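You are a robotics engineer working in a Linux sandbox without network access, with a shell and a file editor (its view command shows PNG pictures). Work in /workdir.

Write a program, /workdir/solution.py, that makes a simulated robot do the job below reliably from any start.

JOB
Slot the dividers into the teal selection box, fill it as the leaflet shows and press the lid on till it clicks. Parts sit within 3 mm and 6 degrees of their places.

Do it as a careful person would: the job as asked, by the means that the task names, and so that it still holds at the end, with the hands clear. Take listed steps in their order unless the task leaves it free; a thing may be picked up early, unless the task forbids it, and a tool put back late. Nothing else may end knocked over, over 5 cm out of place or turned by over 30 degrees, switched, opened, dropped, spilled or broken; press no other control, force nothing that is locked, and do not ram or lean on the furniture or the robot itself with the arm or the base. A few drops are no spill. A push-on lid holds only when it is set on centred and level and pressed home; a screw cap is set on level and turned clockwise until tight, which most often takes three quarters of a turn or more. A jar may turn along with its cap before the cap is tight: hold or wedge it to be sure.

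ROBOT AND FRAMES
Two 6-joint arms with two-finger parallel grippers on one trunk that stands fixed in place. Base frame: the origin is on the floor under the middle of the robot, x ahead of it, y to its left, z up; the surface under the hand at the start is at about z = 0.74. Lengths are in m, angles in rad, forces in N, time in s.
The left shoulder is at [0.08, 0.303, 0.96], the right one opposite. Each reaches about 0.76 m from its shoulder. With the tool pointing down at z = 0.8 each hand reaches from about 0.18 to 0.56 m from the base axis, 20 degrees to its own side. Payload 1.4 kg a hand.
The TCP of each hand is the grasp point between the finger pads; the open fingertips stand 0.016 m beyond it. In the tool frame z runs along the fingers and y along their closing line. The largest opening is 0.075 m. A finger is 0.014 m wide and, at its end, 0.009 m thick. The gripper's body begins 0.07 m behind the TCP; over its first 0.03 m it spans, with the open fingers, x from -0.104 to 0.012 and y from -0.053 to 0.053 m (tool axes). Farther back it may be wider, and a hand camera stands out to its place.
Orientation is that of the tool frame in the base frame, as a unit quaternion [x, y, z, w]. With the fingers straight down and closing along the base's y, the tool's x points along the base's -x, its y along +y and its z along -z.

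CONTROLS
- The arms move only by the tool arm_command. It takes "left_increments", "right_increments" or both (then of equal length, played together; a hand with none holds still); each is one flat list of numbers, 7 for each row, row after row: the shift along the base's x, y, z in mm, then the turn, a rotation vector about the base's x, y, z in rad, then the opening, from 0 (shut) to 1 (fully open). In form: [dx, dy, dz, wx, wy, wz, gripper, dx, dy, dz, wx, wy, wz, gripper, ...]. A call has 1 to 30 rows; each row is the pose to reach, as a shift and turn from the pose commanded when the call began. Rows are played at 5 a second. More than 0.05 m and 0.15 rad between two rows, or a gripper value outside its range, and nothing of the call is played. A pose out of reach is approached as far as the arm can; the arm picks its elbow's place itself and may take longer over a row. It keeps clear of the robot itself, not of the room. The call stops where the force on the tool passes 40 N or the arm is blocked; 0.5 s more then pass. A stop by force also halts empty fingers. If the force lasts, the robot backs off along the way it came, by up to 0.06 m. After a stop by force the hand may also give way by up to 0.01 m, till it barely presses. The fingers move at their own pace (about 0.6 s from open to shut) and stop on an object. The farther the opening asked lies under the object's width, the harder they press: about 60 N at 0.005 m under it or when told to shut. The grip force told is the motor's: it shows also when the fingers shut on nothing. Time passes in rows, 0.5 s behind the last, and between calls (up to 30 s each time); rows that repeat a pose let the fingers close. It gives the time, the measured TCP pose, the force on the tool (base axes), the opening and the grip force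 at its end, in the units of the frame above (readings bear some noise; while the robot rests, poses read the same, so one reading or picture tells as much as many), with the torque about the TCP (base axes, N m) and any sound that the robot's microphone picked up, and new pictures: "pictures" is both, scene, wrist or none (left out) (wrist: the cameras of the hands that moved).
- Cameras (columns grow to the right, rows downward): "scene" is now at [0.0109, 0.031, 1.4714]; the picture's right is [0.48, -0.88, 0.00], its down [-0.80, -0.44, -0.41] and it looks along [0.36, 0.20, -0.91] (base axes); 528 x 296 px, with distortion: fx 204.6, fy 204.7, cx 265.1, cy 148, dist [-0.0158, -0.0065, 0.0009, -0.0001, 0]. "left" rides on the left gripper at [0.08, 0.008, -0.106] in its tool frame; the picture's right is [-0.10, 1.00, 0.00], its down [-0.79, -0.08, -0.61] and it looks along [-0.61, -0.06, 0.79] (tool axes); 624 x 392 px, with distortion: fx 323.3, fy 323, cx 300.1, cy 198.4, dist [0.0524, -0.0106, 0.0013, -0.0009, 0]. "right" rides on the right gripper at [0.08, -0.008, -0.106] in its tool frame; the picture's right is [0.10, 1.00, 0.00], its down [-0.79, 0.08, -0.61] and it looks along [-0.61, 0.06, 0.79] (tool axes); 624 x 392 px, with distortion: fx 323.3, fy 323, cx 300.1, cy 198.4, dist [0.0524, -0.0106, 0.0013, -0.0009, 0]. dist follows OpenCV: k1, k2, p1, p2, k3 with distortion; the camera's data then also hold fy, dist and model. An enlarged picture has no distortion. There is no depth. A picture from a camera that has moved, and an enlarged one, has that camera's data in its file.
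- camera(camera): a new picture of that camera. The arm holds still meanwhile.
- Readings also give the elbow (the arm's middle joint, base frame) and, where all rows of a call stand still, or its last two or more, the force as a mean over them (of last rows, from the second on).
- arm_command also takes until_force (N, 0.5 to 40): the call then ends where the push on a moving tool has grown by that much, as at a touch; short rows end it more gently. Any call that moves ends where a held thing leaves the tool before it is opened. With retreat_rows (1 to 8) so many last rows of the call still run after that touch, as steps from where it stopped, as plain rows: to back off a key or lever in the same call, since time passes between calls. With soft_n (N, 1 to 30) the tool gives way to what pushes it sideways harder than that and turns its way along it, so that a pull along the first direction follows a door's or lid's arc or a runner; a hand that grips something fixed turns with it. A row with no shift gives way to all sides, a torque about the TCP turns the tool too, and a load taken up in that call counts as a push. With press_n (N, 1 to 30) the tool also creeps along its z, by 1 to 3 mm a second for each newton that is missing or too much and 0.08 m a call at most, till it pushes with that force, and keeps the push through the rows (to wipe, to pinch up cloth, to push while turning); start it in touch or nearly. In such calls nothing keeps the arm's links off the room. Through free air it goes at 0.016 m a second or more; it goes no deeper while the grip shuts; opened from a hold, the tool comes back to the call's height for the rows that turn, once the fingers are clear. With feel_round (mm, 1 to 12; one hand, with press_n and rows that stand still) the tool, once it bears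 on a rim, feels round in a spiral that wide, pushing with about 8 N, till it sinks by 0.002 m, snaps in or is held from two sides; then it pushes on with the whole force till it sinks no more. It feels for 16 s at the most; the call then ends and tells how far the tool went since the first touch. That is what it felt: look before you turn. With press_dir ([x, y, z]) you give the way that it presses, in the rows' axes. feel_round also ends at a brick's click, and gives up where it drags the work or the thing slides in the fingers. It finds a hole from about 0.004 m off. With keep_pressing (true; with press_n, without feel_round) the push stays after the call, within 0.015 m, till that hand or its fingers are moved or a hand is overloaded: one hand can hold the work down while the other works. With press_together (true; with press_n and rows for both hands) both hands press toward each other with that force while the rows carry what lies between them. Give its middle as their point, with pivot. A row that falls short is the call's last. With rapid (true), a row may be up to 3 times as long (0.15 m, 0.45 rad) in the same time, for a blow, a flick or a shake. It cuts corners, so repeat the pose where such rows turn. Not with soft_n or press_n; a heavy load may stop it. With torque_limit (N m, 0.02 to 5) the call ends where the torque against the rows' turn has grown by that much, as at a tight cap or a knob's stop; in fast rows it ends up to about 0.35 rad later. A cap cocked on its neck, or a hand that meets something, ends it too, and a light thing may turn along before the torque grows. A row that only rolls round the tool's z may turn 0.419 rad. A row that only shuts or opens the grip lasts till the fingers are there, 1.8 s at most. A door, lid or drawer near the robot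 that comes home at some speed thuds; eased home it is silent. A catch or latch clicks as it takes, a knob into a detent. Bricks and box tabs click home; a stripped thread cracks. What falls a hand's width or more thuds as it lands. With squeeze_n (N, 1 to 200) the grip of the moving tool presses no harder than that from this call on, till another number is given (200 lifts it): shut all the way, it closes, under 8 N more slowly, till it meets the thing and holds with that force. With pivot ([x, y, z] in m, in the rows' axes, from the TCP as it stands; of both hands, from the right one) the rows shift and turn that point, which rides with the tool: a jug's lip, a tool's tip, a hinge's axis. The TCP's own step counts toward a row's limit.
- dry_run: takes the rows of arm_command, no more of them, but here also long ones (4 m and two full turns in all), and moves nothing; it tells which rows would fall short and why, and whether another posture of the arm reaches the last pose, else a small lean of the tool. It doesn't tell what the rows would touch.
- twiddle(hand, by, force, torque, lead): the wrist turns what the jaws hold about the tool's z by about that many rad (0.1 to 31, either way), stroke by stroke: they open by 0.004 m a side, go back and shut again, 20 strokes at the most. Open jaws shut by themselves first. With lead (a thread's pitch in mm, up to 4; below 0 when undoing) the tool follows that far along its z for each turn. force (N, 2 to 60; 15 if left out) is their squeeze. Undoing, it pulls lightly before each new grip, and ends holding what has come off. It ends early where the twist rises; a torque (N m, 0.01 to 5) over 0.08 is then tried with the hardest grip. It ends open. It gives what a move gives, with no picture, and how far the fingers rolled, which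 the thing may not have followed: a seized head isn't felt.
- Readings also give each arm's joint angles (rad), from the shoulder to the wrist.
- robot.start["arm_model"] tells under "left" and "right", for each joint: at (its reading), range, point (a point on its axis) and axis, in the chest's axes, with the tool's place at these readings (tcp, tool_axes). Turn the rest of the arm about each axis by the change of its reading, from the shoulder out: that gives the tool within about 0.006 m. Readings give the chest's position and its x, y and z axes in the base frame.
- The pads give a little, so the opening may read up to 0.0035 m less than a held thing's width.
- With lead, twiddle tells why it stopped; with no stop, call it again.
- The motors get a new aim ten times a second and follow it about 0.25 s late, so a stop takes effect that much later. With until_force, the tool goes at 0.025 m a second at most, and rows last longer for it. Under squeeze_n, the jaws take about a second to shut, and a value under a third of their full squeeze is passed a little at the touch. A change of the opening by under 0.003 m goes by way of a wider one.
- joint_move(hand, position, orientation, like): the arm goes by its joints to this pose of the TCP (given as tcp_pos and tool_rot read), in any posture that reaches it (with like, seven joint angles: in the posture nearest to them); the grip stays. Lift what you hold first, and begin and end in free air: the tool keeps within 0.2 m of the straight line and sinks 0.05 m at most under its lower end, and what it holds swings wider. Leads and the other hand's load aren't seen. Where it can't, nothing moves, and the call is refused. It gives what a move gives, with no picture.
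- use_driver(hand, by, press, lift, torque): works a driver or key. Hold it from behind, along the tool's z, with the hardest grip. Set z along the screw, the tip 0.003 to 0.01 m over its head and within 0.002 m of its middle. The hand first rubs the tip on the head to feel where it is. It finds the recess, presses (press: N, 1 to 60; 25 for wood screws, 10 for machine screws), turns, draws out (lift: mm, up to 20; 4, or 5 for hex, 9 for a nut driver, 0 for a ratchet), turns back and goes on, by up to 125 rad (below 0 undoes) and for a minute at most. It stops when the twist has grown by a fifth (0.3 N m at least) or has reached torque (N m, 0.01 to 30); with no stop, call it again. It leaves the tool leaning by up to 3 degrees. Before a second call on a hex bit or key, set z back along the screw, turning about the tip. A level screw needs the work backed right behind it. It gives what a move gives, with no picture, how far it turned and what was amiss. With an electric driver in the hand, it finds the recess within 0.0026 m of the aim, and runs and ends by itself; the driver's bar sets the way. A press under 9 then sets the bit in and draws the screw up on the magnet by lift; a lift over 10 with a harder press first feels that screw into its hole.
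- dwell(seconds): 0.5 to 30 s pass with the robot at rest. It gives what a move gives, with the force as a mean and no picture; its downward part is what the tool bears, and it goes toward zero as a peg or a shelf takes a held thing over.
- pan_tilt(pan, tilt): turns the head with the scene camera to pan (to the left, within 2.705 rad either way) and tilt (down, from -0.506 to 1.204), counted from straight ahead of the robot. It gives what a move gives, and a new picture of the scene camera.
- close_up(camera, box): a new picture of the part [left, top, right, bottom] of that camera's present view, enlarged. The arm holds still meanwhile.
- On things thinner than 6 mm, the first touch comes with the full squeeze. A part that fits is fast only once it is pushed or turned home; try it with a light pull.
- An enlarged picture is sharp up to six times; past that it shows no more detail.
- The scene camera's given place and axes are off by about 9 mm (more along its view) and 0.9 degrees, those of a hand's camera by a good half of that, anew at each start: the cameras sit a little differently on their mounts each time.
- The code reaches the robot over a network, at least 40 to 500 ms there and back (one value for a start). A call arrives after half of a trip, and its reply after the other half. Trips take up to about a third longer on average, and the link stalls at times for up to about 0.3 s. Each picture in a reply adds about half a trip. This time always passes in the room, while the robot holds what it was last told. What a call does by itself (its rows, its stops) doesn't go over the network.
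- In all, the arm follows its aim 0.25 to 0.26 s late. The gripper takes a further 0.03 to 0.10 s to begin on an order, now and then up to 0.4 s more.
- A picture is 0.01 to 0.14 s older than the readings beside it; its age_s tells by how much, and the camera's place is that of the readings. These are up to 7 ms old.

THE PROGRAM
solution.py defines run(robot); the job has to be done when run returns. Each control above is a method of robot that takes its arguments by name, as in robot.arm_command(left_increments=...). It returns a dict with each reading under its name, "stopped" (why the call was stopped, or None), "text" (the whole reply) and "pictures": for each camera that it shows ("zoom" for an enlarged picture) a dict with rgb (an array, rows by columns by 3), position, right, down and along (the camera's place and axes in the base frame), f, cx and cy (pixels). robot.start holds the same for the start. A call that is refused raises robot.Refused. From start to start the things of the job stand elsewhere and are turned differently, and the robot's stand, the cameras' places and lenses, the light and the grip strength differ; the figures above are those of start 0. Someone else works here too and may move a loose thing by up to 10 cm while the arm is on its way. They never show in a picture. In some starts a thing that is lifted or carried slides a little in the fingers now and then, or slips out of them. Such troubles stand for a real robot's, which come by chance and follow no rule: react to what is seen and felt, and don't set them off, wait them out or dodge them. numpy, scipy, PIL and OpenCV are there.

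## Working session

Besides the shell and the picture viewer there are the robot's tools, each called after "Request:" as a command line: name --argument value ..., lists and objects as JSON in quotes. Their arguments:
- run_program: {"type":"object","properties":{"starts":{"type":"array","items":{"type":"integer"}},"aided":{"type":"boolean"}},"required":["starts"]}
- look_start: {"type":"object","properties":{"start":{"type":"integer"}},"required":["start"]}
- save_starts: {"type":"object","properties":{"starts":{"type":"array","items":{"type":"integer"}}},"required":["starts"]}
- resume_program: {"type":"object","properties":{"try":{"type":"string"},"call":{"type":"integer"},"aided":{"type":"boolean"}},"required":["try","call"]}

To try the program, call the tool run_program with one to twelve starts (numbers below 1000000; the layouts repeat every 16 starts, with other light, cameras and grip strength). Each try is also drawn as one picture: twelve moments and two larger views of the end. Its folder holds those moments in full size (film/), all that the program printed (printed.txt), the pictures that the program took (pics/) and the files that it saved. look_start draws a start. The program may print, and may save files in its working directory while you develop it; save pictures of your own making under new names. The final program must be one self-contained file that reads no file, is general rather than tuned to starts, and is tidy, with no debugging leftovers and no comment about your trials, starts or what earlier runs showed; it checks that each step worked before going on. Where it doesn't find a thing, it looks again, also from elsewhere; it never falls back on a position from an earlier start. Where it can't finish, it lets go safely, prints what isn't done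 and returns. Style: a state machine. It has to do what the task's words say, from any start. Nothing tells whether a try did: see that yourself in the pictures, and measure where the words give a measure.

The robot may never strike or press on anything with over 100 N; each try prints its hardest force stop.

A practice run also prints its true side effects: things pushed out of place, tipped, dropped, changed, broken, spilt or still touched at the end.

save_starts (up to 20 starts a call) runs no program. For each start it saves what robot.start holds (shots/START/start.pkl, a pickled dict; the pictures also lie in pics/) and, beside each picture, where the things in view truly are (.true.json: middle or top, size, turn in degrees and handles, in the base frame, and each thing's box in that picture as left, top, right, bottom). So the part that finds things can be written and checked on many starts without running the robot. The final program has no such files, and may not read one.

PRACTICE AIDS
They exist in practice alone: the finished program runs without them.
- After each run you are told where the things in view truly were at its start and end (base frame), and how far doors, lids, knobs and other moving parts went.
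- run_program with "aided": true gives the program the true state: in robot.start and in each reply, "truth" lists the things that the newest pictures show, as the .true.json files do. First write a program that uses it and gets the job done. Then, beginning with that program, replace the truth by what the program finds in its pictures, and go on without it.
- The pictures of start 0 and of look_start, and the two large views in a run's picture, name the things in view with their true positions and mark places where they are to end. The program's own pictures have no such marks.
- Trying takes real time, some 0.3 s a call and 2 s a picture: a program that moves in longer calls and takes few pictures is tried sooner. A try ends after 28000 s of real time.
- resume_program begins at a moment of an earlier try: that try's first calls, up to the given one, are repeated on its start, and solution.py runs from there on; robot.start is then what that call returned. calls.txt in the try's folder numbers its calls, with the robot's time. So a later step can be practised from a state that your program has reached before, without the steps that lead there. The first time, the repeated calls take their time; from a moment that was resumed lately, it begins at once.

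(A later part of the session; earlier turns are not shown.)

```bash
cd /workdir; cp -r s s_bak_059; cat s/a_geo.py s/b_view.py s/c_parts.py
```

```text
"""Slot the dividers into the teal selection box, fill it as the leaflet shows and press the lid on.

The head's camera finds the box and the loose parts. The arms' readings are too coarse for the
fits, so each hand's camera keeps track of where the hand truly is by the edges of the box and
the parts. The class Job holds the state machine; each part goes through the states

    choose > scout > take_aim > grasp > carry > align > (lower or press) > let_go > inspect

and a state whose check fails leads to one that mends it, or at last to give_up.
Poses are 4 x 4 matrices; a twist is a shift followed by a rotation vector.
"""

from collections import Counter, namedtuple
from contextlib import suppress
from functools import cached_property, partial
from itertools import combinations, islice, product
from operator import itemgetter

import cv2
import numpy as np
from scipy.ndimage import gaussian_filter1d, map_coordinates, maximum_filter
from scipy.spatial.transform import Rotation

X, Y, Z = np.eye(3)
MM = 0.001


# ---------------------------------------------------------------- geometry

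def turn(w):
    return cv2.Rodrigues(np.asarray(w, float))[0]


def turn_vector(R):
    return Rotation.from_matrix(R).as_rotvec()


def frame(p=(0, 0, 0), R=None):
    T = np.eye(4)
    T[:3, 3] = p
    if R is not None:
        T[:3, :3] = R
    return T


def level(p, yaw=0.0):
    return frame(p, turn(Z * yaw))


def inverse(T):
    return frame(-T[:3, :3].T @ T[:3, 3], T[:3, :3].T)


def apply(T, points):
    return np.asarray(points, float) @ T[:3, :3].T + T[:3, 3]


def from_twist(v):
    return frame(v[:3], turn(v[3:]))


def to_twist(T):
    return np.r_[T[:3, 3], turn_vector(T[:3, :3])]


def raised(T, height):
    return frame(Z * height) @ T


def yaw_of(T):
    return np.arctan2(T[1, 0], T[0, 0])


def wrap(angle, period=2 * np.pi):
    return (angle + period / 2) % period - period / 2


def unit(v):
    return v / np.maximum(np.linalg.norm(v, axis=-1, keepdims=True), 1e-12)


def skew(v):
    return np.cross(np.eye(3), v)


def spread(*sigmas):
    return np.diag(np.square(np.hstack(sigmas)))


def hand_down(p, yaw=0.0, pitch=0.0):
    """Tool pose with the fingers down; pitch leans them away from the hand's camera."""
    return frame(p, turn(Z * yaw) @ turn(-Y * pitch) @ np.diag([-1.0, 1.0, -1.0]))


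# ---------------------------------------------------------------- pictures and edge fitting

TEAL, DUSKY = np.array([-1.0, 0.5, 0.5]), np.array([-1.0, 0.3, 0.3])
LIGHT = np.array([0.4, 0.3, 0.3])

# How many pixels to either side of a model's edges the rounds of a fit look.
REACHES, FAR_REACHES = (8, 4, 2.5, 2), (20, 12, 6, 4, 2.5, 2)


class View:
    """A picture with its lens, its place in the world and the pixels hidden by the hand."""

    def __init__(self, picture):
        self.picture = picture
        self.rgb = np.asarray(picture["rgb"], np.float32)
        self.size = np.array(self.rgb.shape[1::-1])
        axes = np.array([picture["right"], picture["down"], picture["along"]]).T
        self.pose = frame(picture["position"], Rotation.from_matrix(axes).as_matrix())
        self.focal = np.array([picture["f"], picture.get("fy", picture["f"])])
        self.centre = np.array([picture["cx"], picture["cy"]])
        self.dist = np.array(picture.get("dist", np.zeros(5)), float)
        self.hidden = np.zeros(self.rgb.shape[:2], np.uint8)
        self.reading = None

    @cached_property
    def slopes(self):
        soft = cv2.GaussianBlur(self.rgb, (0, 0), 1.2)
        return np.stack(np.gradient(soft, axis=(1, 0)), -1)

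    @cached_property
    def tints(self):
        """Redness, yellowness and lightness in logarithms, less the picture's colour cast."""
        tints = np.log(self.rgb + 10) @ np.float32([[1, 0, 1 / 3], [-1, 1, 1 / 3], [0, -1, 1 / 3]])
        hues, grey = tints[::4, ::4, :2].reshape(-1, 2), np.zeros(2)
        for radius in (0.25, 0.15, 0.1):
            near = np.linalg.norm(hues - grey, axis=1) < radius
            grey = np.median(hues[near], 0) if near.any() else grey
        return tints - np.float32([*grey, 0])

    def project(self, points):
        """Pixels of points that are given in the camera's frame."""
        depth = np.maximum(points[..., 2], 1e-3)
        x, y = (np.clip(points[..., i] / depth, -1.6, 1.6) for i in (0, 1))
        k1, k2, p1, p2, k3 = self.dist
        r2 = x * x + y * y
        k = 1 + r2 * (k1 + r2 * (k2 + r2 * k3))
        bent = [x * k + 2 * p1 * x * y + p2 * (r2 + 2 * x * x), y * k + p1 * (r2 + 2 * y * y) + 2 * p2 * x * y]
        return np.stack(bent, -1) * self.focal + self.centre

    def pixels(self, world_points):
        return self.project(apply(inverse(self.pose), world_points))

    def colours(self, uv):
        where = [uv[..., 1], uv[..., 0]]
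        return np.stack([map_coordinates(self.rgb[..., c], where, order=1, mode="nearest") for c in range(3)], -1)

    def tints_at(self, world_points):
        """The tints at those of some points that the picture shows."""
        uv = self.pixels(world_points)
        where = uv[self.shows(uv)].T[::-1]
        return np.stack([map_coordinates(self.tints[..., c], where, order=1) for c in range(3)], -1)

    def shows(self, uv):
        cell = np.clip(np.round(uv).astype(int), 0, self.size - 1)
        inside = np.all((uv > 3) & (uv < self.size - 4), -1)
        return inside & (self.hidden[cell[..., 1], cell[..., 0]] == 0)

    def outline(self, points):
        return cv2.convexHull(np.round(self.project(points)).astype(np.int32))

    def hide(self, points, margin):
        """Mark the outline of points in the camera's frame as hidden."""
        hull = self.outline(points)
        cv2.fillConvexPoly(self.hidden, hull, 1)
        cv2.polylines(self.hidden, [hull], True, 1, 2 * margin + 1)


class Edge:
    """Points along an edge of a model. Going outward the picture drops in `tone`, changes in any
    way if that is None, or has a thin bright line in it if `line` is set."""

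    def __init__(self, points, along, outward, tone=None, least=2.5, line=False, span=1.5):
        self.points = points
        self.along, self.outward = (np.broadcast_to(v, points.shape) for v in (along, outward))
        self.tone, self.least, self.line, self.span = tone, least, line, span

    def pictured(self, view, T):
        """The points that a view shows, their pixels, and the ways along and out across the edge."""
        uv = view.project(apply(T, self.points))
        seen = view.shows(uv)
        points, uv = self.points[seen], uv[seen]
        along = unit(view.project(apply(T, points + self.along[seen] * 1e-4)) - uv)
        across = along[:, ::-1] * [1, -1]
        outward = view.project(apply(T, points + self.outward[seen] * 1e-4)) - uv
        return points, uv, along, across * np.where(np.sum(across * outward, 1) < 0, -1, 1)[:, None]


def steps_to(span, step):
    count = int(round(span / step))
    return np.arange(-count, count + 1) * step


def search(view, T, model, *ranges):
    """The pose near T at which a model's edges stand out best. The ranges are (axis, values),
    with the axes of a twist: 0 to 2 shift and 3 to 5 turn."""
    grids = [[np.zeros(1)] * 3, [np.zeros(1)] * 3]
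    for axis, values in ranges:
        grids[axis // 3][axis % 3] = values
    shifts, spins = (np.stack(np.meshgrid(*grid), -1).reshape(-1, 3) for grid in grids)
    best = (-np.inf, T)
    for spin in spins:
        turned = T @ frame(R=turn(spin))
        votes, count = np.zeros(len(shifts)), 10
        for edge in model(inverse(turned)[:3, 3]):
            points, _, _, across = edge.pictured(view, turned)
            uv = view.project(apply(turned, points) + (shifts @ T[:3, :3].T)[:, None])
            cell = np.clip(np.round(uv).astype(int), 0, view.size - 1)
            slope = np.einsum("spcd,pd->spc", view.slopes[cell[..., 1], cell[..., 0]], across)
            strength = np.linalg.norm(slope, axis=2) if edge.tone is None else -slope @ edge.tone
            votes += np.sum(view.shows(uv) * strength / (np.abs(strength) + 3 * edge.least), 1)
            count += len(points)
        if votes.max() / count > best[0]:
            best = (votes.max() / count, T @ frame(shifts[np.argmax(votes)], turn(spin)))
    return best[1]


def trace(view, T, edge, reach):
    """Look for an edge within `reach` pixels of where the model's pose T puts it."""
    points, uv, along, across = edge.pictured(view, T)
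    steps = np.arange(-reach - 4, reach + 4.1, 0.5)
    grid = uv[:, None] + steps[:, None] * across[:, None]
    strip = np.mean([view.colours(grid + k * along[:, None]) for k in np.arange(-edge.span, edge.span + 0.1, 1.5)], 0)
    if edge.line:
        strength = -4 * gaussian_filter1d(strip @ edge.tone, 2.4, axis=1, order=2)
    else:
        slope = 2 * gaussian_filter1d(strip, 1.5, axis=1, order=1)
        strength = np.linalg.norm(slope, axis=2) if edge.tone is None else -slope @ edge.tone
    left, mid, right = strength[:, 7:-9], strength[:, 8:-8], strength[:, 9:-7]
    peaks = mid * ((mid >= left) & (mid > right) & (mid > edge.least))
    best = np.argmax(peaks / (1 + (steps[8:-8] / reach) ** 2), 1)
    rows = np.arange(len(points))
    a, b, c = left[rows, best], mid[rows, best], right[rows, best]
    offset = steps[8:-8][best] + np.clip(0.25 * (a - c) / np.minimum(a - 2 * b + c, -1e-6), -0.5, 0.5)
    hits = uv + offset[:, None] * across
    found = (peaks[rows, best] > 0) & view.shows(hits)
    return points[found], hits[found], across[found], len(points)


class Fit:
    """Pose T of a model in a camera's frame, from its edges and from an expected pose with the
    covariance `doubt`. `share` is the part of the visible edge points that agree with it."""

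    def __init__(self, view, model, expected, doubt, guess, reaches):
        self.T = expected if guess is None else guess
        self.doubt, self.share, self.count = doubt, 0.0, 0
        prior = np.linalg.inv(doubt)
        for reach in reaches:
            traces = [trace(view, self.T, edge, reach) for edge in model(inverse(self.T)[:3, 3])]
            if sum(len(t[0]) for t in traces) < 6:
                self.share, self.count = 0.0, 0
                break
            points, hits, across = (np.concatenate([t[i] for t in traces]) for i in range(3))
            scale = max(reach / 4, 0.5)

            def misses(T):
                return np.sum((view.project(apply(T, points)) - hits) * across, 1)

            for _ in range(4):
                miss = misses(self.T)
                J = np.array([misses(self.T @ from_twist(d)) - miss for d in 1e-6 * np.eye(6)]).T / 1e-6
                weight = 1 / (1 + (miss / scale) ** 2) / (1 + scale ** 2)
                self.doubt = np.linalg.inv(J.T @ (J * weight[:, None]) + prior)
                pull = J.T @ (weight * miss) + prior @ to_twist(inverse(expected) @ self.T)
                self.T = self.T @ from_twist(-self.doubt @ pull)
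            self.count = int(np.sum(np.abs(misses(self.T)) < 1.0))
            self.share = self.count / sum(t[3] for t in traces)
        self.shift = to_twist(inverse(expected) @ self.T)
        self.surprise = float(np.sqrt(self.shift @ prior @ self.shift))


def best_fit(view, model, expected, doubt, guesses=(None,), reaches=REACHES):
    """The fit, from one of several first guesses, that the most edge points agree with."""
    fit = max((Fit(view, model, expected, doubt, guess, reaches) for guess in guesses), key=lambda fit: fit.count)
    dbg_fit(view, fit, model)  #DBG
    return fit


# ---------------------------------------------------------------- the parts and the fingers

TABLE = 0.74
SIDES = np.array([X, Y, -X, -Y])

# The box's frame lies in the middle of its rim, at the rim's top.
BOX_TOP = TABLE + 45 * MM
BOX_HALF, RIM_RADIUS, BOX_DEPTH = 81 * MM, 1.5 * MM, 35.5 * MM
SLOT, CELL = 26 * MM, 52.3 * MM
DIVIDER = np.array([155, 3, 22]) * MM
BROWNIE, BROWNIE_HEIGHT = 40 * MM, 30 * MM
LID_HALF = 84.3 * MM
RACK_TOP, RACKED_TOP, TRAYED_TOP = TABLE + 12 * MM, TABLE + 30 * MM, TABLE + 33.5 * MM

# A finger's edges in the tool's frame (mm); y counts outward from its pad.
FINGER_FRONT = 6.0
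FINGER_OUTER = np.array([[-36, -24, -14, -6, -2, 2, 8, 14], [17.2, 12.27, 8.0, 5.81, 5.32, 4.58, 3.53, 2.48]])
FINGER_BACK = np.array([[-40, -30, -20, -10, 0, 8, 15], [-65.9, -51.4, -38.1, -29.5, -19.9, -12.9, -7.0],
                        [1.68, 2.39, 0.94, 0.43, -0.31, -0.42, -0.31]])
FINGER_TIP = 16 * MM
FULL_OPENING = 75 * MM


def square(half, steps):
    """Points on the sides of a level square, at some steps from the middle of each."""
    return np.concatenate([normal * half + steps[:, None] * np.cross(Z, normal) for normal in SIDES])


def finger_edges(opening):
    edges = []
    for side in (-1, 1):
        z = np.linspace(13, -35, 25)
        outer = np.c_[np.full(25, FINGER_FRONT), side * np.interp(z, *FINGER_OUTER), z]
        z = np.linspace(13, -39, 18)
        back = np.c_[np.interp(z, *FINGER_BACK[:2]), side * np.interp(z, *FINGER_BACK[::2]), z]
        pad = side * Y * opening / 2
        for points, outward in ((outer, side * Y), (back, -side * Y)):
            edges.append(Edge(points * MM + pad, unit(np.gradient(points, axis=0)), outward, least=6))
        tip = np.array([FINGER_FRONT * MM, side * MM, FINGER_TIP]) + pad
        edges.append(Edge(np.tile(tip, (4, 1)), Y, Z, least=6))
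    return edges


def box_edges(eye, tone=TEAL):
    """The rim's outline against what is not of its tone, and the light line round the floor."""
    edges = []
    for normal in SIDES:
        along = np.cross(Z, normal)
        s = np.linspace(-72, 72, 37)[:, None] * MM
        axis = normal * (BOX_HALF - RIM_RADIUS) - Z * RIM_RADIUS
        outward = unit(np.cross(axis - eye, along))
        outward *= np.sign(outward @ normal)
        beyond = eye @ normal - (BOX_HALF - RIM_RADIUS)
        if beyond < -4 * MM:
            edges.append(Edge(axis + outward * RIM_RADIUS + s * along, along, outward, tone))
        elif beyond > 4 * MM:
            edges.append(Edge(axis - outward * RIM_RADIUS + s * along, along, -outward, Y))
        if beyond < -20 * MM:
            floor = normal * 77.1 * MM - Z * 34.5 * MM + s[np.abs(np.abs(s[:, 0]) - SLOT) > 9 * MM] * along
            at_rim = floor + (eye - floor) * (-floor[:, 2:] / (eye[2] - floor[:, 2:]))
            edges.append(Edge(floor[np.abs(at_rim[:, :2]).max(1) < 76 * MM], along, normal, X, 0.8, line=True))
    return edges


def aim_at_box(view, T):
    """Turn the box's expected pose T in the camera's frame till it covers the teal patch."""
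    corners = np.array([[x, y, z] for x in (-1, 1) for y in (-1, 1) for z in (-0.4, 0)]) * BOX_HALF
    outline = np.concatenate([np.linspace(a, b, 9) for a in corners for b in corners])
    step, pad = 4, 18
    small = view.size // step
    shape = np.zeros(small[::-1] + 2 * pad, np.float32)
    hull = cv2.convexHull(np.round(view.project(apply(T, outline)) / step + pad).astype(np.int32))
    cv2.fillConvexPoly(shape, hull, 1)
    teal = np.where(view.rgb @ TEAL > 0.12 * view.rgb[..., 1] + 3, 1.0, -1.0) * (view.hidden == 0)
    teal = cv2.resize(teal.astype(np.float32), tuple(small.tolist()), interpolation=cv2.INTER_AREA)
    best = cv2.minMaxLoc(cv2.matchTemplate(shape, teal, cv2.TM_CCORR))[3]
    du, dv = (pad - np.array(best)) * step / view.focal
    return frame(R=turn([-dv, du, 0])) @ T


def box_guesses(view, T, span):
    """Poses near T that cover the teal patch, from nearer to farther by a part `span` of the distance."""
    return [aim_at_box(view, frame(k * T[:3, 3]) @ T) for k in steps_to(span, span / 3)]


def teal_share(view, T):
    """The part of the box's rim, at the pose T in the camera's frame, that the picture shows as teal."""
    rim = square(BOX_HALF - RIM_RADIUS, steps_to(72 * MM, 4 * MM))
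    return np.sum(view.tints_at(apply(view.pose @ T, rim))[:, 0] < -0.1) / len(rim)
```

```bash
cd /workdir; cat s/c2_find.py s/c3_tumbled.py
```

```text
def circle(radius, z, angles, centre=(0, 0), **looks):
    out = np.c_[np.cos(angles), np.sin(angles), 0 * angles]
    return Edge(out * radius + [*centre, z], np.cross(Z, out), out, **looks)


def dot_edges(kind):
    angles = np.linspace(0, 2 * np.pi, 8 if len(kind.dots) > 1 else 20, endpoint=False)
    return [circle(kind.dot_radius, 0.2 * MM, angles, dot, tone=-LIGHT) for dot in kind.dots]


def brownie_edges(eye, kind, width=BROWNIE, boxed=False):
    """The top's far edges, the layers of the near sides and the dots; `width` is that along y."""
    edges = []
    for normal in SIDES:
        along = np.cross(Z, normal)
        s = np.linspace(-16, 16, 13)[:, None] * MM * along
        beyond = eye @ normal - BROWNIE / 2
        if beyond > 0.11 * eye[2]:
            layers = kind.layers[:1] if boxed else kind.layers
            edges += [Edge(normal * BROWNIE / 2 - Z * depth + s, along, -Z) for depth in layers]
        elif beyond < 0.025 * eye[2]:
            axis = normal * (BROWNIE / 2 - 1.1 * MM) - Z * 1.1 * MM
            outward = unit(np.cross(axis - eye, along))
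            outward *= np.sign(outward @ normal)
            edges.append(Edge(axis + outward * 1.1 * MM + s, along, outward, least=1.5))
    edges += dot_edges(kind)
    for edge in edges:
        edge.points = edge.points * [1, width / BROWNIE, 1]
    return edges


def divider_edges(eye, _kind, racked=False):
    """In the rack, the top's edges. Over the box, the outline, whether seen from above or side on."""
    s = np.linspace(-72, 72, 37)[:, None] * MM
    whole = s[np.abs(np.abs(s[:, 0]) - SLOT) > 5 * MM]
    half, near = DIVIDER / 2, Y * np.sign(eye[1])
    side_on = abs(eye[1]) > 0.2 * eye[2] and not racked
    inner = np.abs(whole[:, 0]) < (40 * MM if racked else 1)
    edges = []
    for part, tone in ((whole[inner], LIGHT if racked or side_on else -TEAL), (whole[~inner], None)):
        edges += [Edge(part * X - near * half[1], X, -near, tone, 4),
                  Edge(part * X + near * half[1] - Z * (0 if racked else DIVIDER[2]), X, near, tone, 4)]
    for end in (X, -X):
        facing = eye @ end > half[0]
        if side_on:
            corner = end * half[0] + near * half[1] * (-1 if facing else 1)
            edges.append(Edge(corner - Z * np.linspace(5, 17, 7)[:, None] * MM, Z, end, least=4, span=0))
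        else:
            corner = end * (half[0] - MM) - Z * (DIVIDER[2] - MM if facing else MM)
            edges.append(Edge(np.tile(corner, (4, 1)), Y, end, least=3, span=0))
    return edges


def knob_edges(eye, _kind):
    """The outline of the teal knob on the clear lid; all round it there is more red."""
    heading = np.arctan2(eye[1], eye[0])
    return [circle(13.55 * MM, -0.4 * MM, heading + np.pi + np.linspace(-1.6, 1.6, 19), tone=-X),
            circle(13.85 * MM, -21 * MM, heading + np.linspace(-1.1, 1.1, 13), tone=-X)]


# The squeeze, the opening that the fingers may not pass, the least and most opening of a sound hold,
# and the opening beyond which it is a light one.
Grip = namedtuple("Grip", "squeeze stop least most light", defaults=[np.inf])


class Kind:
    """A kind of part, with how it is seen and gripped. A part's frame lies in the middle of its top."""

    # How far over its grip the hand takes aim, and how freely the part may lie by then.
    hover, play = 25 * MM, spread([3 * MM] * 2, 1.0 * MM, [0.01] * 2, 0.05)

    def __init__(self, name, edges, size, turns, depth, wide, parted, grip, **looks):
        self.name, self.edges, self.size = name, edges, np.array(size)
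        self.turns = [level(0, 2 * np.pi * i / turns) for i in range(turns)]
        self.depth, self.wide, self.parted = (length * MM for length in (depth, wide, parted))
        self.grip = grip
        # How high over the box's rim it is carried: a wide part hangs lower if it tilts in the fingers.
        self.headroom = 12 * MM + 0.18 * (size[0] - BROWNIE)
        self.__dict__.update(looks)
        self.corners = np.array([[x, y, z] for x in (-0.5, 0.5) for y in (-0.5, 0.5) for z in (0, -1)]) * self.size

    def model(self, **options):
        return lambda eye: self.edges(eye, self, **options)

    def hand_on(self, pitch, depth=None):
        """The tool's pose, in the part's frame, for a grip that leans by `pitch`."""
        T = hand_down(0, 0, pitch)
        T[:3, 3] = Z * (6 * MM * abs(np.sin(pitch)) - (depth or self.depth)) - T[:3, :3] @ [-2 * MM, 0, FINGER_TIP]
        return T

    def nearest(self, pose, other):
        """The one among a part's like poses that is turned most nearly as another pose."""
        return max((pose @ T for T in self.turns), key=lambda T: T[:3, 0] @ other[:3, 0])


def divider(name):
    return Kind(name, divider_edges, DIVIDER, 2, depth=9, wide=22, parted=18, grip=Grip(40, 0, 1 * MM, 5 * MM))


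def brownie(name, grip, foods, layers, dot_radius, dots=((0, 0),)):
    """`foods` are those of the dots and then of the layers from the top down; `layers` are the depths between them."""
    return Kind(name, brownie_edges, (BROWNIE, BROWNIE, BROWNIE_HEIGHT), 4, depth=9, wide=55, parted=46, grip=grip,
                foods=foods.split(), layers=np.array(layers) * MM, dot_radius=dot_radius * MM, dots=np.array(dots) * MM)


FUDGY = Grip(1.3, 32.5 * MM, 24 * MM, 38.4 * MM, 36.5 * MM)
CAKEY = Grip(1.5, 0, 24 * MM, 39.8 * MM, 39.35 * MM)
NOTCH_UP, NOTCH_DOWN = divider("notch-up divider"), divider("notch-down divider")
RASPBERRY = brownie("raspberry brownie", FUDGY, "pink pink chocolate chocolate", (4.5, 28.9), 5.95)
TOFFEE = brownie("toffee brownie", FUDGY, "chocolate caramel chocolate cake", (6.4, 21), 8.95)
PISTACHIO = brownie("pistachio blondie", CAKEY, "nut white cake cake", (0.9, 28.9), 2.8,
                    [(x, y) for x in (-9, 9) for y in (-9, 9)])
LID = Kind("lid", knob_edges, (2 * LID_HALF, 2 * LID_HALF, 33 * MM), 4, depth=16, wide=45, parted=45,
           grip=Grip(40, 0, 20 * MM, 31 * MM), play=spread([3 * MM] * 3, [0.04] * 2, 0.001))
DIVIDERS, BROWNIES = (NOTCH_UP, NOTCH_DOWN), (RASPBERRY, TOFFEE, PISTACHIO)


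class Part:
    def __init__(self, kind, pose):
        self.kind, self.pose = kind, pose

    def distance(self, pose):
        return np.linalg.norm(self.pose[:2, 3] - pose[:2, 3])


def in_cells(kind, *cells):
    return [Part(kind, level([i * CELL, j * CELL, BROWNIE_HEIGHT - BOX_DEPTH])) for i, j in cells]


# The leaflet's steps, as places in the box's frame.
DIVIDER_TOP = -13 * MM
LEAFLET = [*(Part(NOTCH_UP, level([x, 0, DIVIDER_TOP], np.pi / 2)) for x in (SLOT, -SLOT)),
           *(Part(NOTCH_DOWN, level([0, y, DIVIDER_TOP])) for y in (SLOT, -SLOT)),
           *in_cells(RASPBERRY, (0, 0)),
           *in_cells(TOFFEE, (0, -1), (1, 0), (-1, 0), (0, 1)),
           *in_cells(PISTACHIO, (1, -1), (-1, -1), (1, 1), (-1, 1)),
           Part(LID, level(Z * 24.5 * MM))]


# ---------------------------------------------------------------- finding things

class Plan:
    """The tints of some views, laid flat onto a level plane."""

    STEP = 1.5 * MM

    def __init__(self, views, height, low, high):
        self.views = views
        x, y = (np.arange(a, b, self.STEP) for a, b in zip(low, high))
        self.points = np.stack(np.broadcast_arrays(x[:, None], y, height), -1)
        tints, nearest = np.zeros(self.points.shape, np.float32), np.zeros(self.points.shape[:2])
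        for view in views:
            uv = view.pixels(self.points).astype(np.float32)
            inward = self.inward(view, uv)
            better = inward > nearest
            tints[better] = cv2.remap(view.tints, uv[..., 0], uv[..., 1], cv2.INTER_LINEAR)[better]
            nearest[better] = inward[better]
        self.red, self.yellow, self.light = np.moveaxis(tints, 2, 0)
        self.seen = nearest > 0

    @staticmethod
    def inward(view, uv):
        return np.min(np.minimum(uv, view.size - uv), -1) * view.shows(uv)

    def best_view(self, point):
        return max(self.views, key=lambda view: self.inward(view, view.pixels(point)))

    def covers(self, part):
        corners = apply(part.pose, part.kind.corners * [1, 1, 0])
        cells = np.round((corners - self.points[0, 0])[:, :2] / self.STEP).astype(int)
        return np.all((cells >= 0) & (cells < self.seen.shape)) and self.seen[tuple(cells.T)].all()

    def mean(self, values, outer, inner=0.0):
        """The mean of the seen values in a ring round each point."""
        radius = np.hypot(*np.meshgrid(*[steps_to(outer, self.STEP)] * 2))
        ring = ((radius <= outer) & (radius >= inner)).astype(np.float32)
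        total, weight = (cv2.filter2D(np.float32(v * self.seen), -1, ring) for v in (values, 1))
        return total / np.maximum(weight, 0.6 * ring.sum())

    def peaks(self, score, least, apart, most):
        tops = np.argwhere((score > least) & (score >= maximum_filter(score, 5)))
        found = []
        for top in sorted(map(tuple, tops), key=lambda top: -score[top]):
            if all(np.linalg.norm(self.points[top] - other) > apart for other in found):
                found.append(self.points[top])
        return found[:most]


def ramp(values, start, full):
    return np.clip((values - start) / (full - start), 0, 1)


ROUGH = spread([3 * MM] * 2, 2 * MM, [0.01] * 2, 0.06)


def confirm(view, model, pose, least, *ranges):
    """Search for a model round a pose in the world and fit it. Returns its pose, or None."""
    guess = search(view, inverse(view.pose) @ pose, model, *ranges)
    fit = best_fit(view, model, guess, ROUGH, reaches=(4, 2.5, 2))
    dbg("confirm", pose[:3, 3] * 1000, (view.pose @ fit.T)[:3, 3] * 1000, "share %.2f n %d" % (fit.share, fit.count), lvl=3)  #DBG
    if fit.share < least or fit.count < 15:
        return None
    found = view.pose @ fit.T
    return level(found[:3, 3], yaw_of(found))


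def is_iced(view, pose):
    """Whether the border of a brownie's top is of one hue."""
    tints = view.tints_at(apply(pose, square(15 * MM, steps_to(14 * MM, 2 * MM))))
    if len(tints) < 30:
        return False
    low, middle, high = np.percentile(tints[:, :2], [10, 50, 90], axis=0)
    return np.all(high - low < 0.17 + 0.2 * np.abs(middle))


def find_brownies(plan, known):
    pink = ramp(plan.red, 0.1, 0.25) * ramp(plan.yellow - 0.15 * plan.red, 0.08, -0.02)
    orange = ramp(plan.red, 0.04, 0.13) * ramp(plan.yellow, -0.03, 0.04)
    dark_dot = ramp(plan.mean(plan.light, 17 * MM, 11 * MM) - plan.mean(plan.light, 7 * MM), -0.05, 0.15)
    green = plan.yellow - 1.5 * plan.red
    specks = ramp(plan.mean(green, 2.2 * MM) - plan.mean(green, 7 * MM, 4.5 * MM), 0.06, 0.25)
    pale = ramp(np.abs(plan.red), 0.2, 0.1)
    fours = []
    for yaw in np.arange(0, np.pi / 2, 0.13):
        shifts = [np.round(apply(level(0, yaw), [*dot, 0])[:2] / plan.STEP).astype(int) for dot in PISTACHIO.dots]
        fours.append(np.mean(np.sort([np.roll(specks, shift, (0, 1)) for shift in shifts], 0)[:3], 0))
    scores = {RASPBERRY: plan.mean(pink, 21 * MM),
              TOFFEE: plan.mean(orange, 20 * MM, 11 * MM) * dark_dot * (1 - 0.5 * plan.mean(orange, 7 * MM)),
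              PISTACHIO: cv2.blur(np.max(fours, 0), (2, 2)) * plan.mean(pale, 18 * MM)}
    plan.scores = scores  #DBG
    leads = [(part.kind, part.pose[:3, 3]) for part in known if part.kind in BROWNIES and plan.covers(part)]
    leads += [(kind, point) for kind, score in scores.items() for point in plan.peaks(score, 0.4, 20 * MM, 12)]
    near, found = steps_to(9 * MM, 1.5 * MM), []
    for kind, point in leads:
        if any(part.distance(level(point)) < 30 * MM for part in found):
            continue
        view, start = plan.best_view(point), level([*point[:2], TRAYED_TOP])
        pose = confirm(view, kind.model(), start, 0.7, (0, near), (1, near), (5, np.arange(0, np.pi / 2, 0.13)))
        if pose is None:
            continue
        as_known = any(part.kind is kind and part.distance(pose) < 8 * MM for part in known)
        if as_known or is_iced(view, pose) or confirm(view, kind.model(), pose, 0.85) is not None:
            found.append(Part(kind, pose))
    return found


def is_wood(red, yellow):
    return (red > 0.13) & (yellow > 0.17)


def racked_kind(view, pose):
    """The kind of a divider, by the two dark gaps in its top; None if it isn't cream amid wood."""
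    rack = [[x, y, RACK_TOP - RACKED_TOP] for x in steps_to(36 * MM, 6 * MM) for y in steps_to(18 * MM, 6 * MM)]
    beside = view.tints_at(apply(pose, rack))
    top = apply(pose, steps_to(40 * MM, 0.5 * MM)[:, None] * X)
    tints = view.tints_at(top)
    if len(tints) < len(top) or abs(np.median(tints[:, 0])) > 0.12 or np.mean(is_wood(*beside.T[:2])) < 0.25:
        return None
    dips = np.median(tints[:, 2]) - gaussian_filter1d(tints[:, 2], 1.5)
    gap = int(round(2 * SLOT / (0.5 * MM)))
    dbg("notch", pose[:3, 3] * 1000, "%.2f" % np.minimum(dips[:-gap], dips[gap:]).max(), lvl=3)  #DBG
    return NOTCH_UP if np.minimum(dips[:-gap], dips[gap:]).max() > 0.12 else NOTCH_DOWN


def rack_slots(plan):
    """Poses from which to search for dividers, all across each patch of wood of the rack's size."""
    wood = np.uint8(is_wood(plan.red, plan.yellow))
    wood = cv2.morphologyEx(wood, cv2.MORPH_OPEN, np.ones((2, 2)))
    wood = cv2.morphologyEx(wood, cv2.MORPH_CLOSE, cv2.getStructuringElement(cv2.MORPH_ELLIPSE, (15, 15)))
    for outline in cv2.findContours(wood, cv2.RETR_EXTERNAL, cv2.CHAIN_APPROX_NONE)[0]:
        (column, row), sides, angle = cv2.minAreaRect(outline)
        if 55 * MM < min(sides) * plan.STEP and max(sides) * plan.STEP < 165 * MM:
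            middle = plan.points[int(row), int(column)]
            eye = plan.best_view(middle).pose[:3, 3]
            middle = eye + (middle - eye) * (eye[2] - RACK_TOP) / (eye[2] - middle[2])
            for yaw in (-np.radians(angle), np.pi / 2 - np.radians(angle)):
                for across in steps_to(66 * MM, 22 * MM):
                    yield level([*middle[:2], RACKED_TOP], yaw) @ frame(Y * across)


def find_dividers(plan, known):
    """The dividers that stand in the wooden rack."""
    found = []
    for start in [*(part.pose for part in known if part.kind in DIVIDERS), *rack_slots(plan)]:
        if found and abs(found[0].pose[:3, 0] @ start[:3, 0]) < 0.7:
            continue
        view = plan.best_view(start[:3, 3])
        pose = confirm(view, NOTCH_UP.model(racked=True), start, 0.6, (0, steps_to(12 * MM, 2 * MM)),
                       (1, steps_to(12 * MM, MM)), (5, steps_to(0.12, 0.02)))
        if pose is not None and all(abs((inverse(other.pose) @ pose)[1, 3]) > 20 * MM for other in found):
            kind = racked_kind(view, pose)
            if kind is not None:
                found.append(Part(kind, pose))
    return found


def square_lid(view, pose):
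    """Turn the lid's pose till the faint lines of its rim run true along its sides; None if they nowhere clearly do."""
    along, across = steps_to(72 * MM, 2 * MM)[:, None, None], LID_HALF + np.arange(-7, 5.1, 0.5)[:, None] * MM
    bands = np.array([normal * across + np.cross(Z, normal) * along - Z * 25 * MM for normal in SIDES])
    light = cv2.GaussianBlur(view.rgb.mean(2), (0, 0), 0.7)
    poses, scores = [pose @ level(0, yaw) for yaw in steps_to(np.pi / 4, 0.009)], []
    for T in poses:
        uv = view.pixels(apply(T, bands))
        strips = map_coordinates(light, [uv[..., 1], uv[..., 0]], order=1)
        slopes = (strips[..., 2:] - strips[..., :-2]) * view.shows(uv).all(2, keepdims=True)
        scores.append(np.mean(slopes / (np.abs(slopes) + 1.5), 1).var(1).sum())
    dbg("square lid", "%.1f deg, %.1f" % (np.degrees(steps_to(np.pi / 4, 0.009)[np.argmax(scores)]), max(scores) / (np.median(scores) + 1e-9)))  #DBG
    return poses[np.argmax(scores)] if max(scores) > 3.5 * np.median(scores) else None


def askew_knob(view, point):
    """The pose of a knob that lies tilted or raised on the line of sight to a point, or None."""
    ray, near = view.pose[:3, 3] - point, steps_to(9 * MM, 1.5 * MM)
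    doubt, fits = spread([10 * MM] * 3, [0.12] * 2, 0.001), []
    for height, tilts in product(np.arange(-8, 52, 4) * MM, (steps_to(0, 1), steps_to(0.3, 0.15))):
        start = inverse(view.pose) @ level(point + ray * height / ray[2])
        guess = search(view, start, LID.model(), (0, near), (1, near), (3, tilts), (4, tilts))
        fits.append(best_fit(view, LID.model(), frame(guess[:3, 3], start[:3, :3]), doubt, [guess], (4, 3, 2, 2)))
    fit = max(fits, key=lambda fit: fit.count - fit.surprise)
    dbg("askew knob", to_twist(view.pose @ fit.T) * 1000, "share %.2f n %d" % (fit.share, fit.count))  #DBG
    return view.pose @ fit.T if fit.share > 0.8 and fit.count > 20 else None


def find_lid(plan, known):
    teal = ramp(plan.red, -0.12, -0.25)
    score = plan.mean(teal, 14 * MM) - 2 * plan.mean(teal, 50 * MM, 35 * MM)
    near = steps_to(12 * MM, 1.5 * MM)
    for peak in plan.peaks(score, 0.35, 30 * MM, 4):
        view = plan.best_view(peak)
        # The teal patch is centred on the knob's waist, which lies under the plane.
        ray = view.pose[:3, 3] - peak
        point, close = peak - 11 * MM * (ray / ray[2] - Z), np.linalg.norm(ray) < 0.45
        knob = confirm(view, LID.model(), level(point), 0.9 if close else 0.5, (0, near), (1, near))
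        if knob is None and close:
            knob = askew_knob(view, point)
        if knob is None:
            continue
        before = [part.pose for part in known if part.kind is LID and part.distance(knob) < 40 * MM]
        for pose in [square_lid(view, knob), *(knob @ level(0, yaw_of(T)) for T in before)]:
            if pose is not None:
                return [Part(LID, pose)]
    return []


def spot_box(plan):
    """The rough pose of the large teal patch, or None."""
    teal = ramp(plan.red, -0.1, -0.22)
    for point in plan.peaks(plan.mean(teal, 90 * MM), 0.4, 0.1, 1):
        patch = np.uint8((teal > 0.5) & (np.linalg.norm(plan.points - point, axis=2) < 0.135))
        outline = max(cv2.findContours(patch, cv2.RETR_EXTERNAL, cv2.CHAIN_APPROX_NONE)[0], key=len)
        return level(point, wrap(-np.radians(cv2.minAreaRect(outline)[2]), np.pi / 2))
    return None


# ---------------------------------------------------------------- finding a brownie that has fallen

FACES = np.r_[SIDES, [Z, -Z]]
HALVES, CORE = np.array([BROWNIE, BROWNIE, BROWNIE_HEIGHT]) / 2, -Z * BROWNIE_HEIGHT / 2
ANY_WAY_UP = [turn(Z * heading) @ turn(Y * tilt) @ turn(Z * (spin - heading))
              for tilt in np.linspace(0, np.pi, 11)
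              for heading in np.linspace(0, 2 * np.pi, max(1, round(20 * np.sin(tilt))), endpoint=False)
              for spin in np.arange(5) * np.pi / 10]


def tumbled_edges(eye, kind):
    """A brownie from any side: its outline and corners, its layers and its dots."""
    facing = [unit(eye - CORE - normal * HALVES) @ normal for normal in FACES]
    edges, steps = [], np.linspace(-0.8, 0.8, 11)[:, None]
    for (a, seen_a), (b, seen_b) in combinations(zip(FACES, facing), 2):
        along = np.cross(a, b)
        if along.any() and max(seen_a, seen_b) > 0 and not 0 < min(seen_a, seen_b) < 0.2:
            axis = CORE + (a + b) * (HALVES - 1.1 * MM)
            outward = unit(np.cross(axis - eye, along))
            outward *= np.sign(outward @ (a + b))
            bulge = unit(a + b) if min(seen_a, seen_b) > 0 else outward
            edges.append(Edge(axis + bulge * 1.1 * MM + steps * along * HALVES, along, outward, least=1.5))
    for normal, seen in zip(SIDES, facing):
        along = np.cross(Z, normal)
        edges += [Edge((normal + steps * along) * HALVES - Z * depth, along, -Z)
                  for depth in kind.layers if seen > 0.3 and 2 * MM < depth < 25 * MM]
    return edges + dot_edges(kind) * int(facing[4] > 0.3)


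class Tumbled(Kind):
    """The kind of a brownie that may lie any way up."""

    hover, play = 40 * MM, spread([3 * MM] * 3, [0.04] * 3)

    def __init__(self, upright):
        self.__dict__.update(upright.__dict__, upright=upright, edges=tumbled_edges, wide=51 * MM)
        grid = np.stack(np.meshgrid(*[steps_to(half, 1.25 * MM) for half in HALVES]), -1).reshape(-1, 3)
        faces = [grid[grid @ normal > HALVES @ np.abs(normal) - MM / 2] + CORE for normal in FACES]
        self.skin, self.normals = np.concatenate(faces), np.repeat(FACES, [len(face) for face in faces], 0)
        dotted = np.linalg.norm(self.skin[:, None, :2] - self.dots, axis=2).min(1) < self.dot_radius
        self.food_at = np.where(dotted & (self.normals[:, 2] > 0), 0, np.searchsorted(self.layers, -self.skin[:, 2]) + 1)

    def hand_on(self, pitch, depth=0.0):
        """The tool's pose, in the brownie's frame, with the fingertips `depth` beyond its core."""
        return frame(CORE) @ hand_down(0, 0, pitch) @ frame([2 * MM, 0, depth - FINGER_TIP])

    def painted(self, view, T):
        """The pixels of the visible skin at the pose T in the camera's frame, their foods and their areas."""
        points = apply(T, self.skin)
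        areas = -np.sum(self.normals @ T[:3, :3].T * unit(points), 1) / np.sum(points ** 2, 1)
        return view.project(points[areas > 0]), self.food_at[areas > 0], areas[areas > 0]

    def colours(self, red, yellow, light):
        """How well some tints suit each of this brownie's foods."""
        brown = ramp(red, 0.07, 0.13) * ramp(yellow, -0.03, 0.04) * ramp(yellow - red, 0.1, 0.02)
        foods = {"cake": ramp(yellow, 0.15, 0.23) * ramp(red, 0.33, 0.26) * ramp(red, 0.02, 0.06),
                 "chocolate": brown * ramp(light, 4.75, 4.45),
                 "caramel": np.maximum(brown * ramp(light, 4.45, 4.75), ramp(red, 0.26, 0.33) * ramp(yellow, 0.2, 0.3)),
                 "pink": ramp(red, 0.1, 0.22) * ramp(yellow - 0.15 * red, 0.04, -0.06),
                 "white": ramp(np.hypot(red, yellow - 0.03), 0.11, 0.06) * ramp(light - np.median(light), -0.5, 0.4) * 0.7,
                 "nut": ramp(yellow - 3 * red, 0.12, 0.3) * ramp(yellow, 0.1, 0.25) * 3}
        return np.stack([foods[food] for food in self.foods], -1).astype(np.float32)


TUMBLED = {kind: Tumbled(kind) for kind in BROWNIES}


def food_votes(view, kind, known):
    """Each pixel's vote for or against each food of a kind; the pixels of known parts speak for none."""
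    votes = kind.colours(*np.moveaxis(view.tints, 2, 0)) - 0.35
    taken = np.zeros_like(view.hidden)
    for part in known:
        cv2.fillConvexPoly(taken, view.outline(apply(inverse(view.pose) @ part.pose, part.kind.corners)), 1)
    votes[taken > 0] = np.minimum(votes[taken > 0], 0)
    return votes * (view.hidden == 0)[..., None]


def tumbled_guesses(view, votes, kind, point, depths):
    """The poses in the camera's frame, near the line of sight to a point, that get the most votes."""
    middle, cell, half, reach = apply(inverse(view.pose), point), 2.5 * MM, 18, 10
    origin, step = view.project(middle), cell * view.focal[0] / middle[2]
    small = cv2.warpAffine(cv2.GaussianBlur(votes, (0, 0), step / 2), np.c_[np.eye(2) * step, origin - step * (half + reach)],
                           (2 * (half + reach) + 1,) * 2, flags=cv2.INTER_LINEAR | cv2.WARP_INVERSE_MAP)
    bins = [np.arange(-half - 0.5, half + 1)] * 2 + [np.arange(len(kind.foods) + 1)]

    def matched(T):
        uv, foods, areas = kind.painted(view, T)
        template = np.histogramdd(np.c_[(uv - origin)[:, ::-1] / step, foods], bins, weights=areas)[0]
        _, score, _, at = cv2.minMaxLoc(cv2.matchTemplate(small, np.float32(template), cv2.TM_CCORR))
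        return score, frame(R=turn(np.cross(unit(middle), unit(middle + np.r_[np.array(at) - reach, 0] * cell)))) @ T

    guesses = [max((matched(frame(middle + unit(middle) * depth, R) @ frame(-CORE)) for depth in depths), key=itemgetter(0))
               for R in ANY_WAY_UP]
    return [T for _, T in sorted(guesses, key=itemgetter(0), reverse=True)[:24]]


def find_tumbled(views, kind, point, known, depths=(0.0,)):
    """The brownie near a point that some views agree on best, and the merit of that fit; or (None, 0)."""
    votes = {view: food_votes(view, kind, known) for view in views}
    best = (None, 0.0)
    for first in views:
        for guess in tumbled_guesses(first, votes[first], kind, point, depths):
            pose, doubt, merits = first.pose @ guess, spread([8 * MM] * 3, [0.15] * 3), []
            for view in sorted(views, key=lambda view: view is not first):
                reach = view.focal[0] * MM / np.linalg.norm(view.pose[:3, 3] - point)
                fit = Fit(view, kind.model(), inverse(view.pose) @ pose, doubt, None, (5 * reach, 3 * reach, 2.5, 2))
                uv, foods, areas = kind.painted(view, fit.T)
                colour = map_coordinates(votes[view], [uv[:, 1], uv[:, 0], foods], order=0) @ areas / areas.sum()
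                pose, doubt = view.pose @ fit.T, kind.play
                merits.append(max(colour, 0) * fit.share * np.sqrt(fit.count) * (fit.surprise < 6))
            if np.mean(merits) > best[1]:
                best = (Part(kind, pose), np.mean(merits))
    if best[0]: dbg("tumbled", kind.name[:7], len(views), apply(best[0].pose, CORE) * 1000, "tilt %.0f merit %.1f" % (np.degrees(np.arccos(best[0].pose[2, 2])), best[1])); best_fit(views[-1], kind.model(), inverse(views[-1].pose) @ best[0].pose, kind.play, reaches=(3, 2))  #DBG
    return best


def spot_tumbled(plan, kind, known, racked):
    """Brownies of a kind that lie any way up, the likeliest first. The rack's wood looks like cake, and is left out."""
    suits = np.minimum(kind.colours(plan.red, plan.yellow, plan.light).max(2), 1)
    for pose, half in [(part.pose, BROWNIE / 2 + 6 * MM) for part in known] + [(T, (0.09, 0.04)) for T in racked]:
        suits[np.all(np.abs(apply(inverse(pose), plan.points)[..., :2]) < half, 2)] = 0
    score = plan.mean(suits, 20 * MM) - 0.7 * plan.mean(suits, 55 * MM, 40 * MM)
    found = [find_tumbled([plan.best_view(point)], kind, point, known) for point in plan.peaks(score, 0.2, 30 * MM, 8)]
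    return [part for part, merit in sorted(found, key=itemgetter(1), reverse=True) if merit > 1.5]
```

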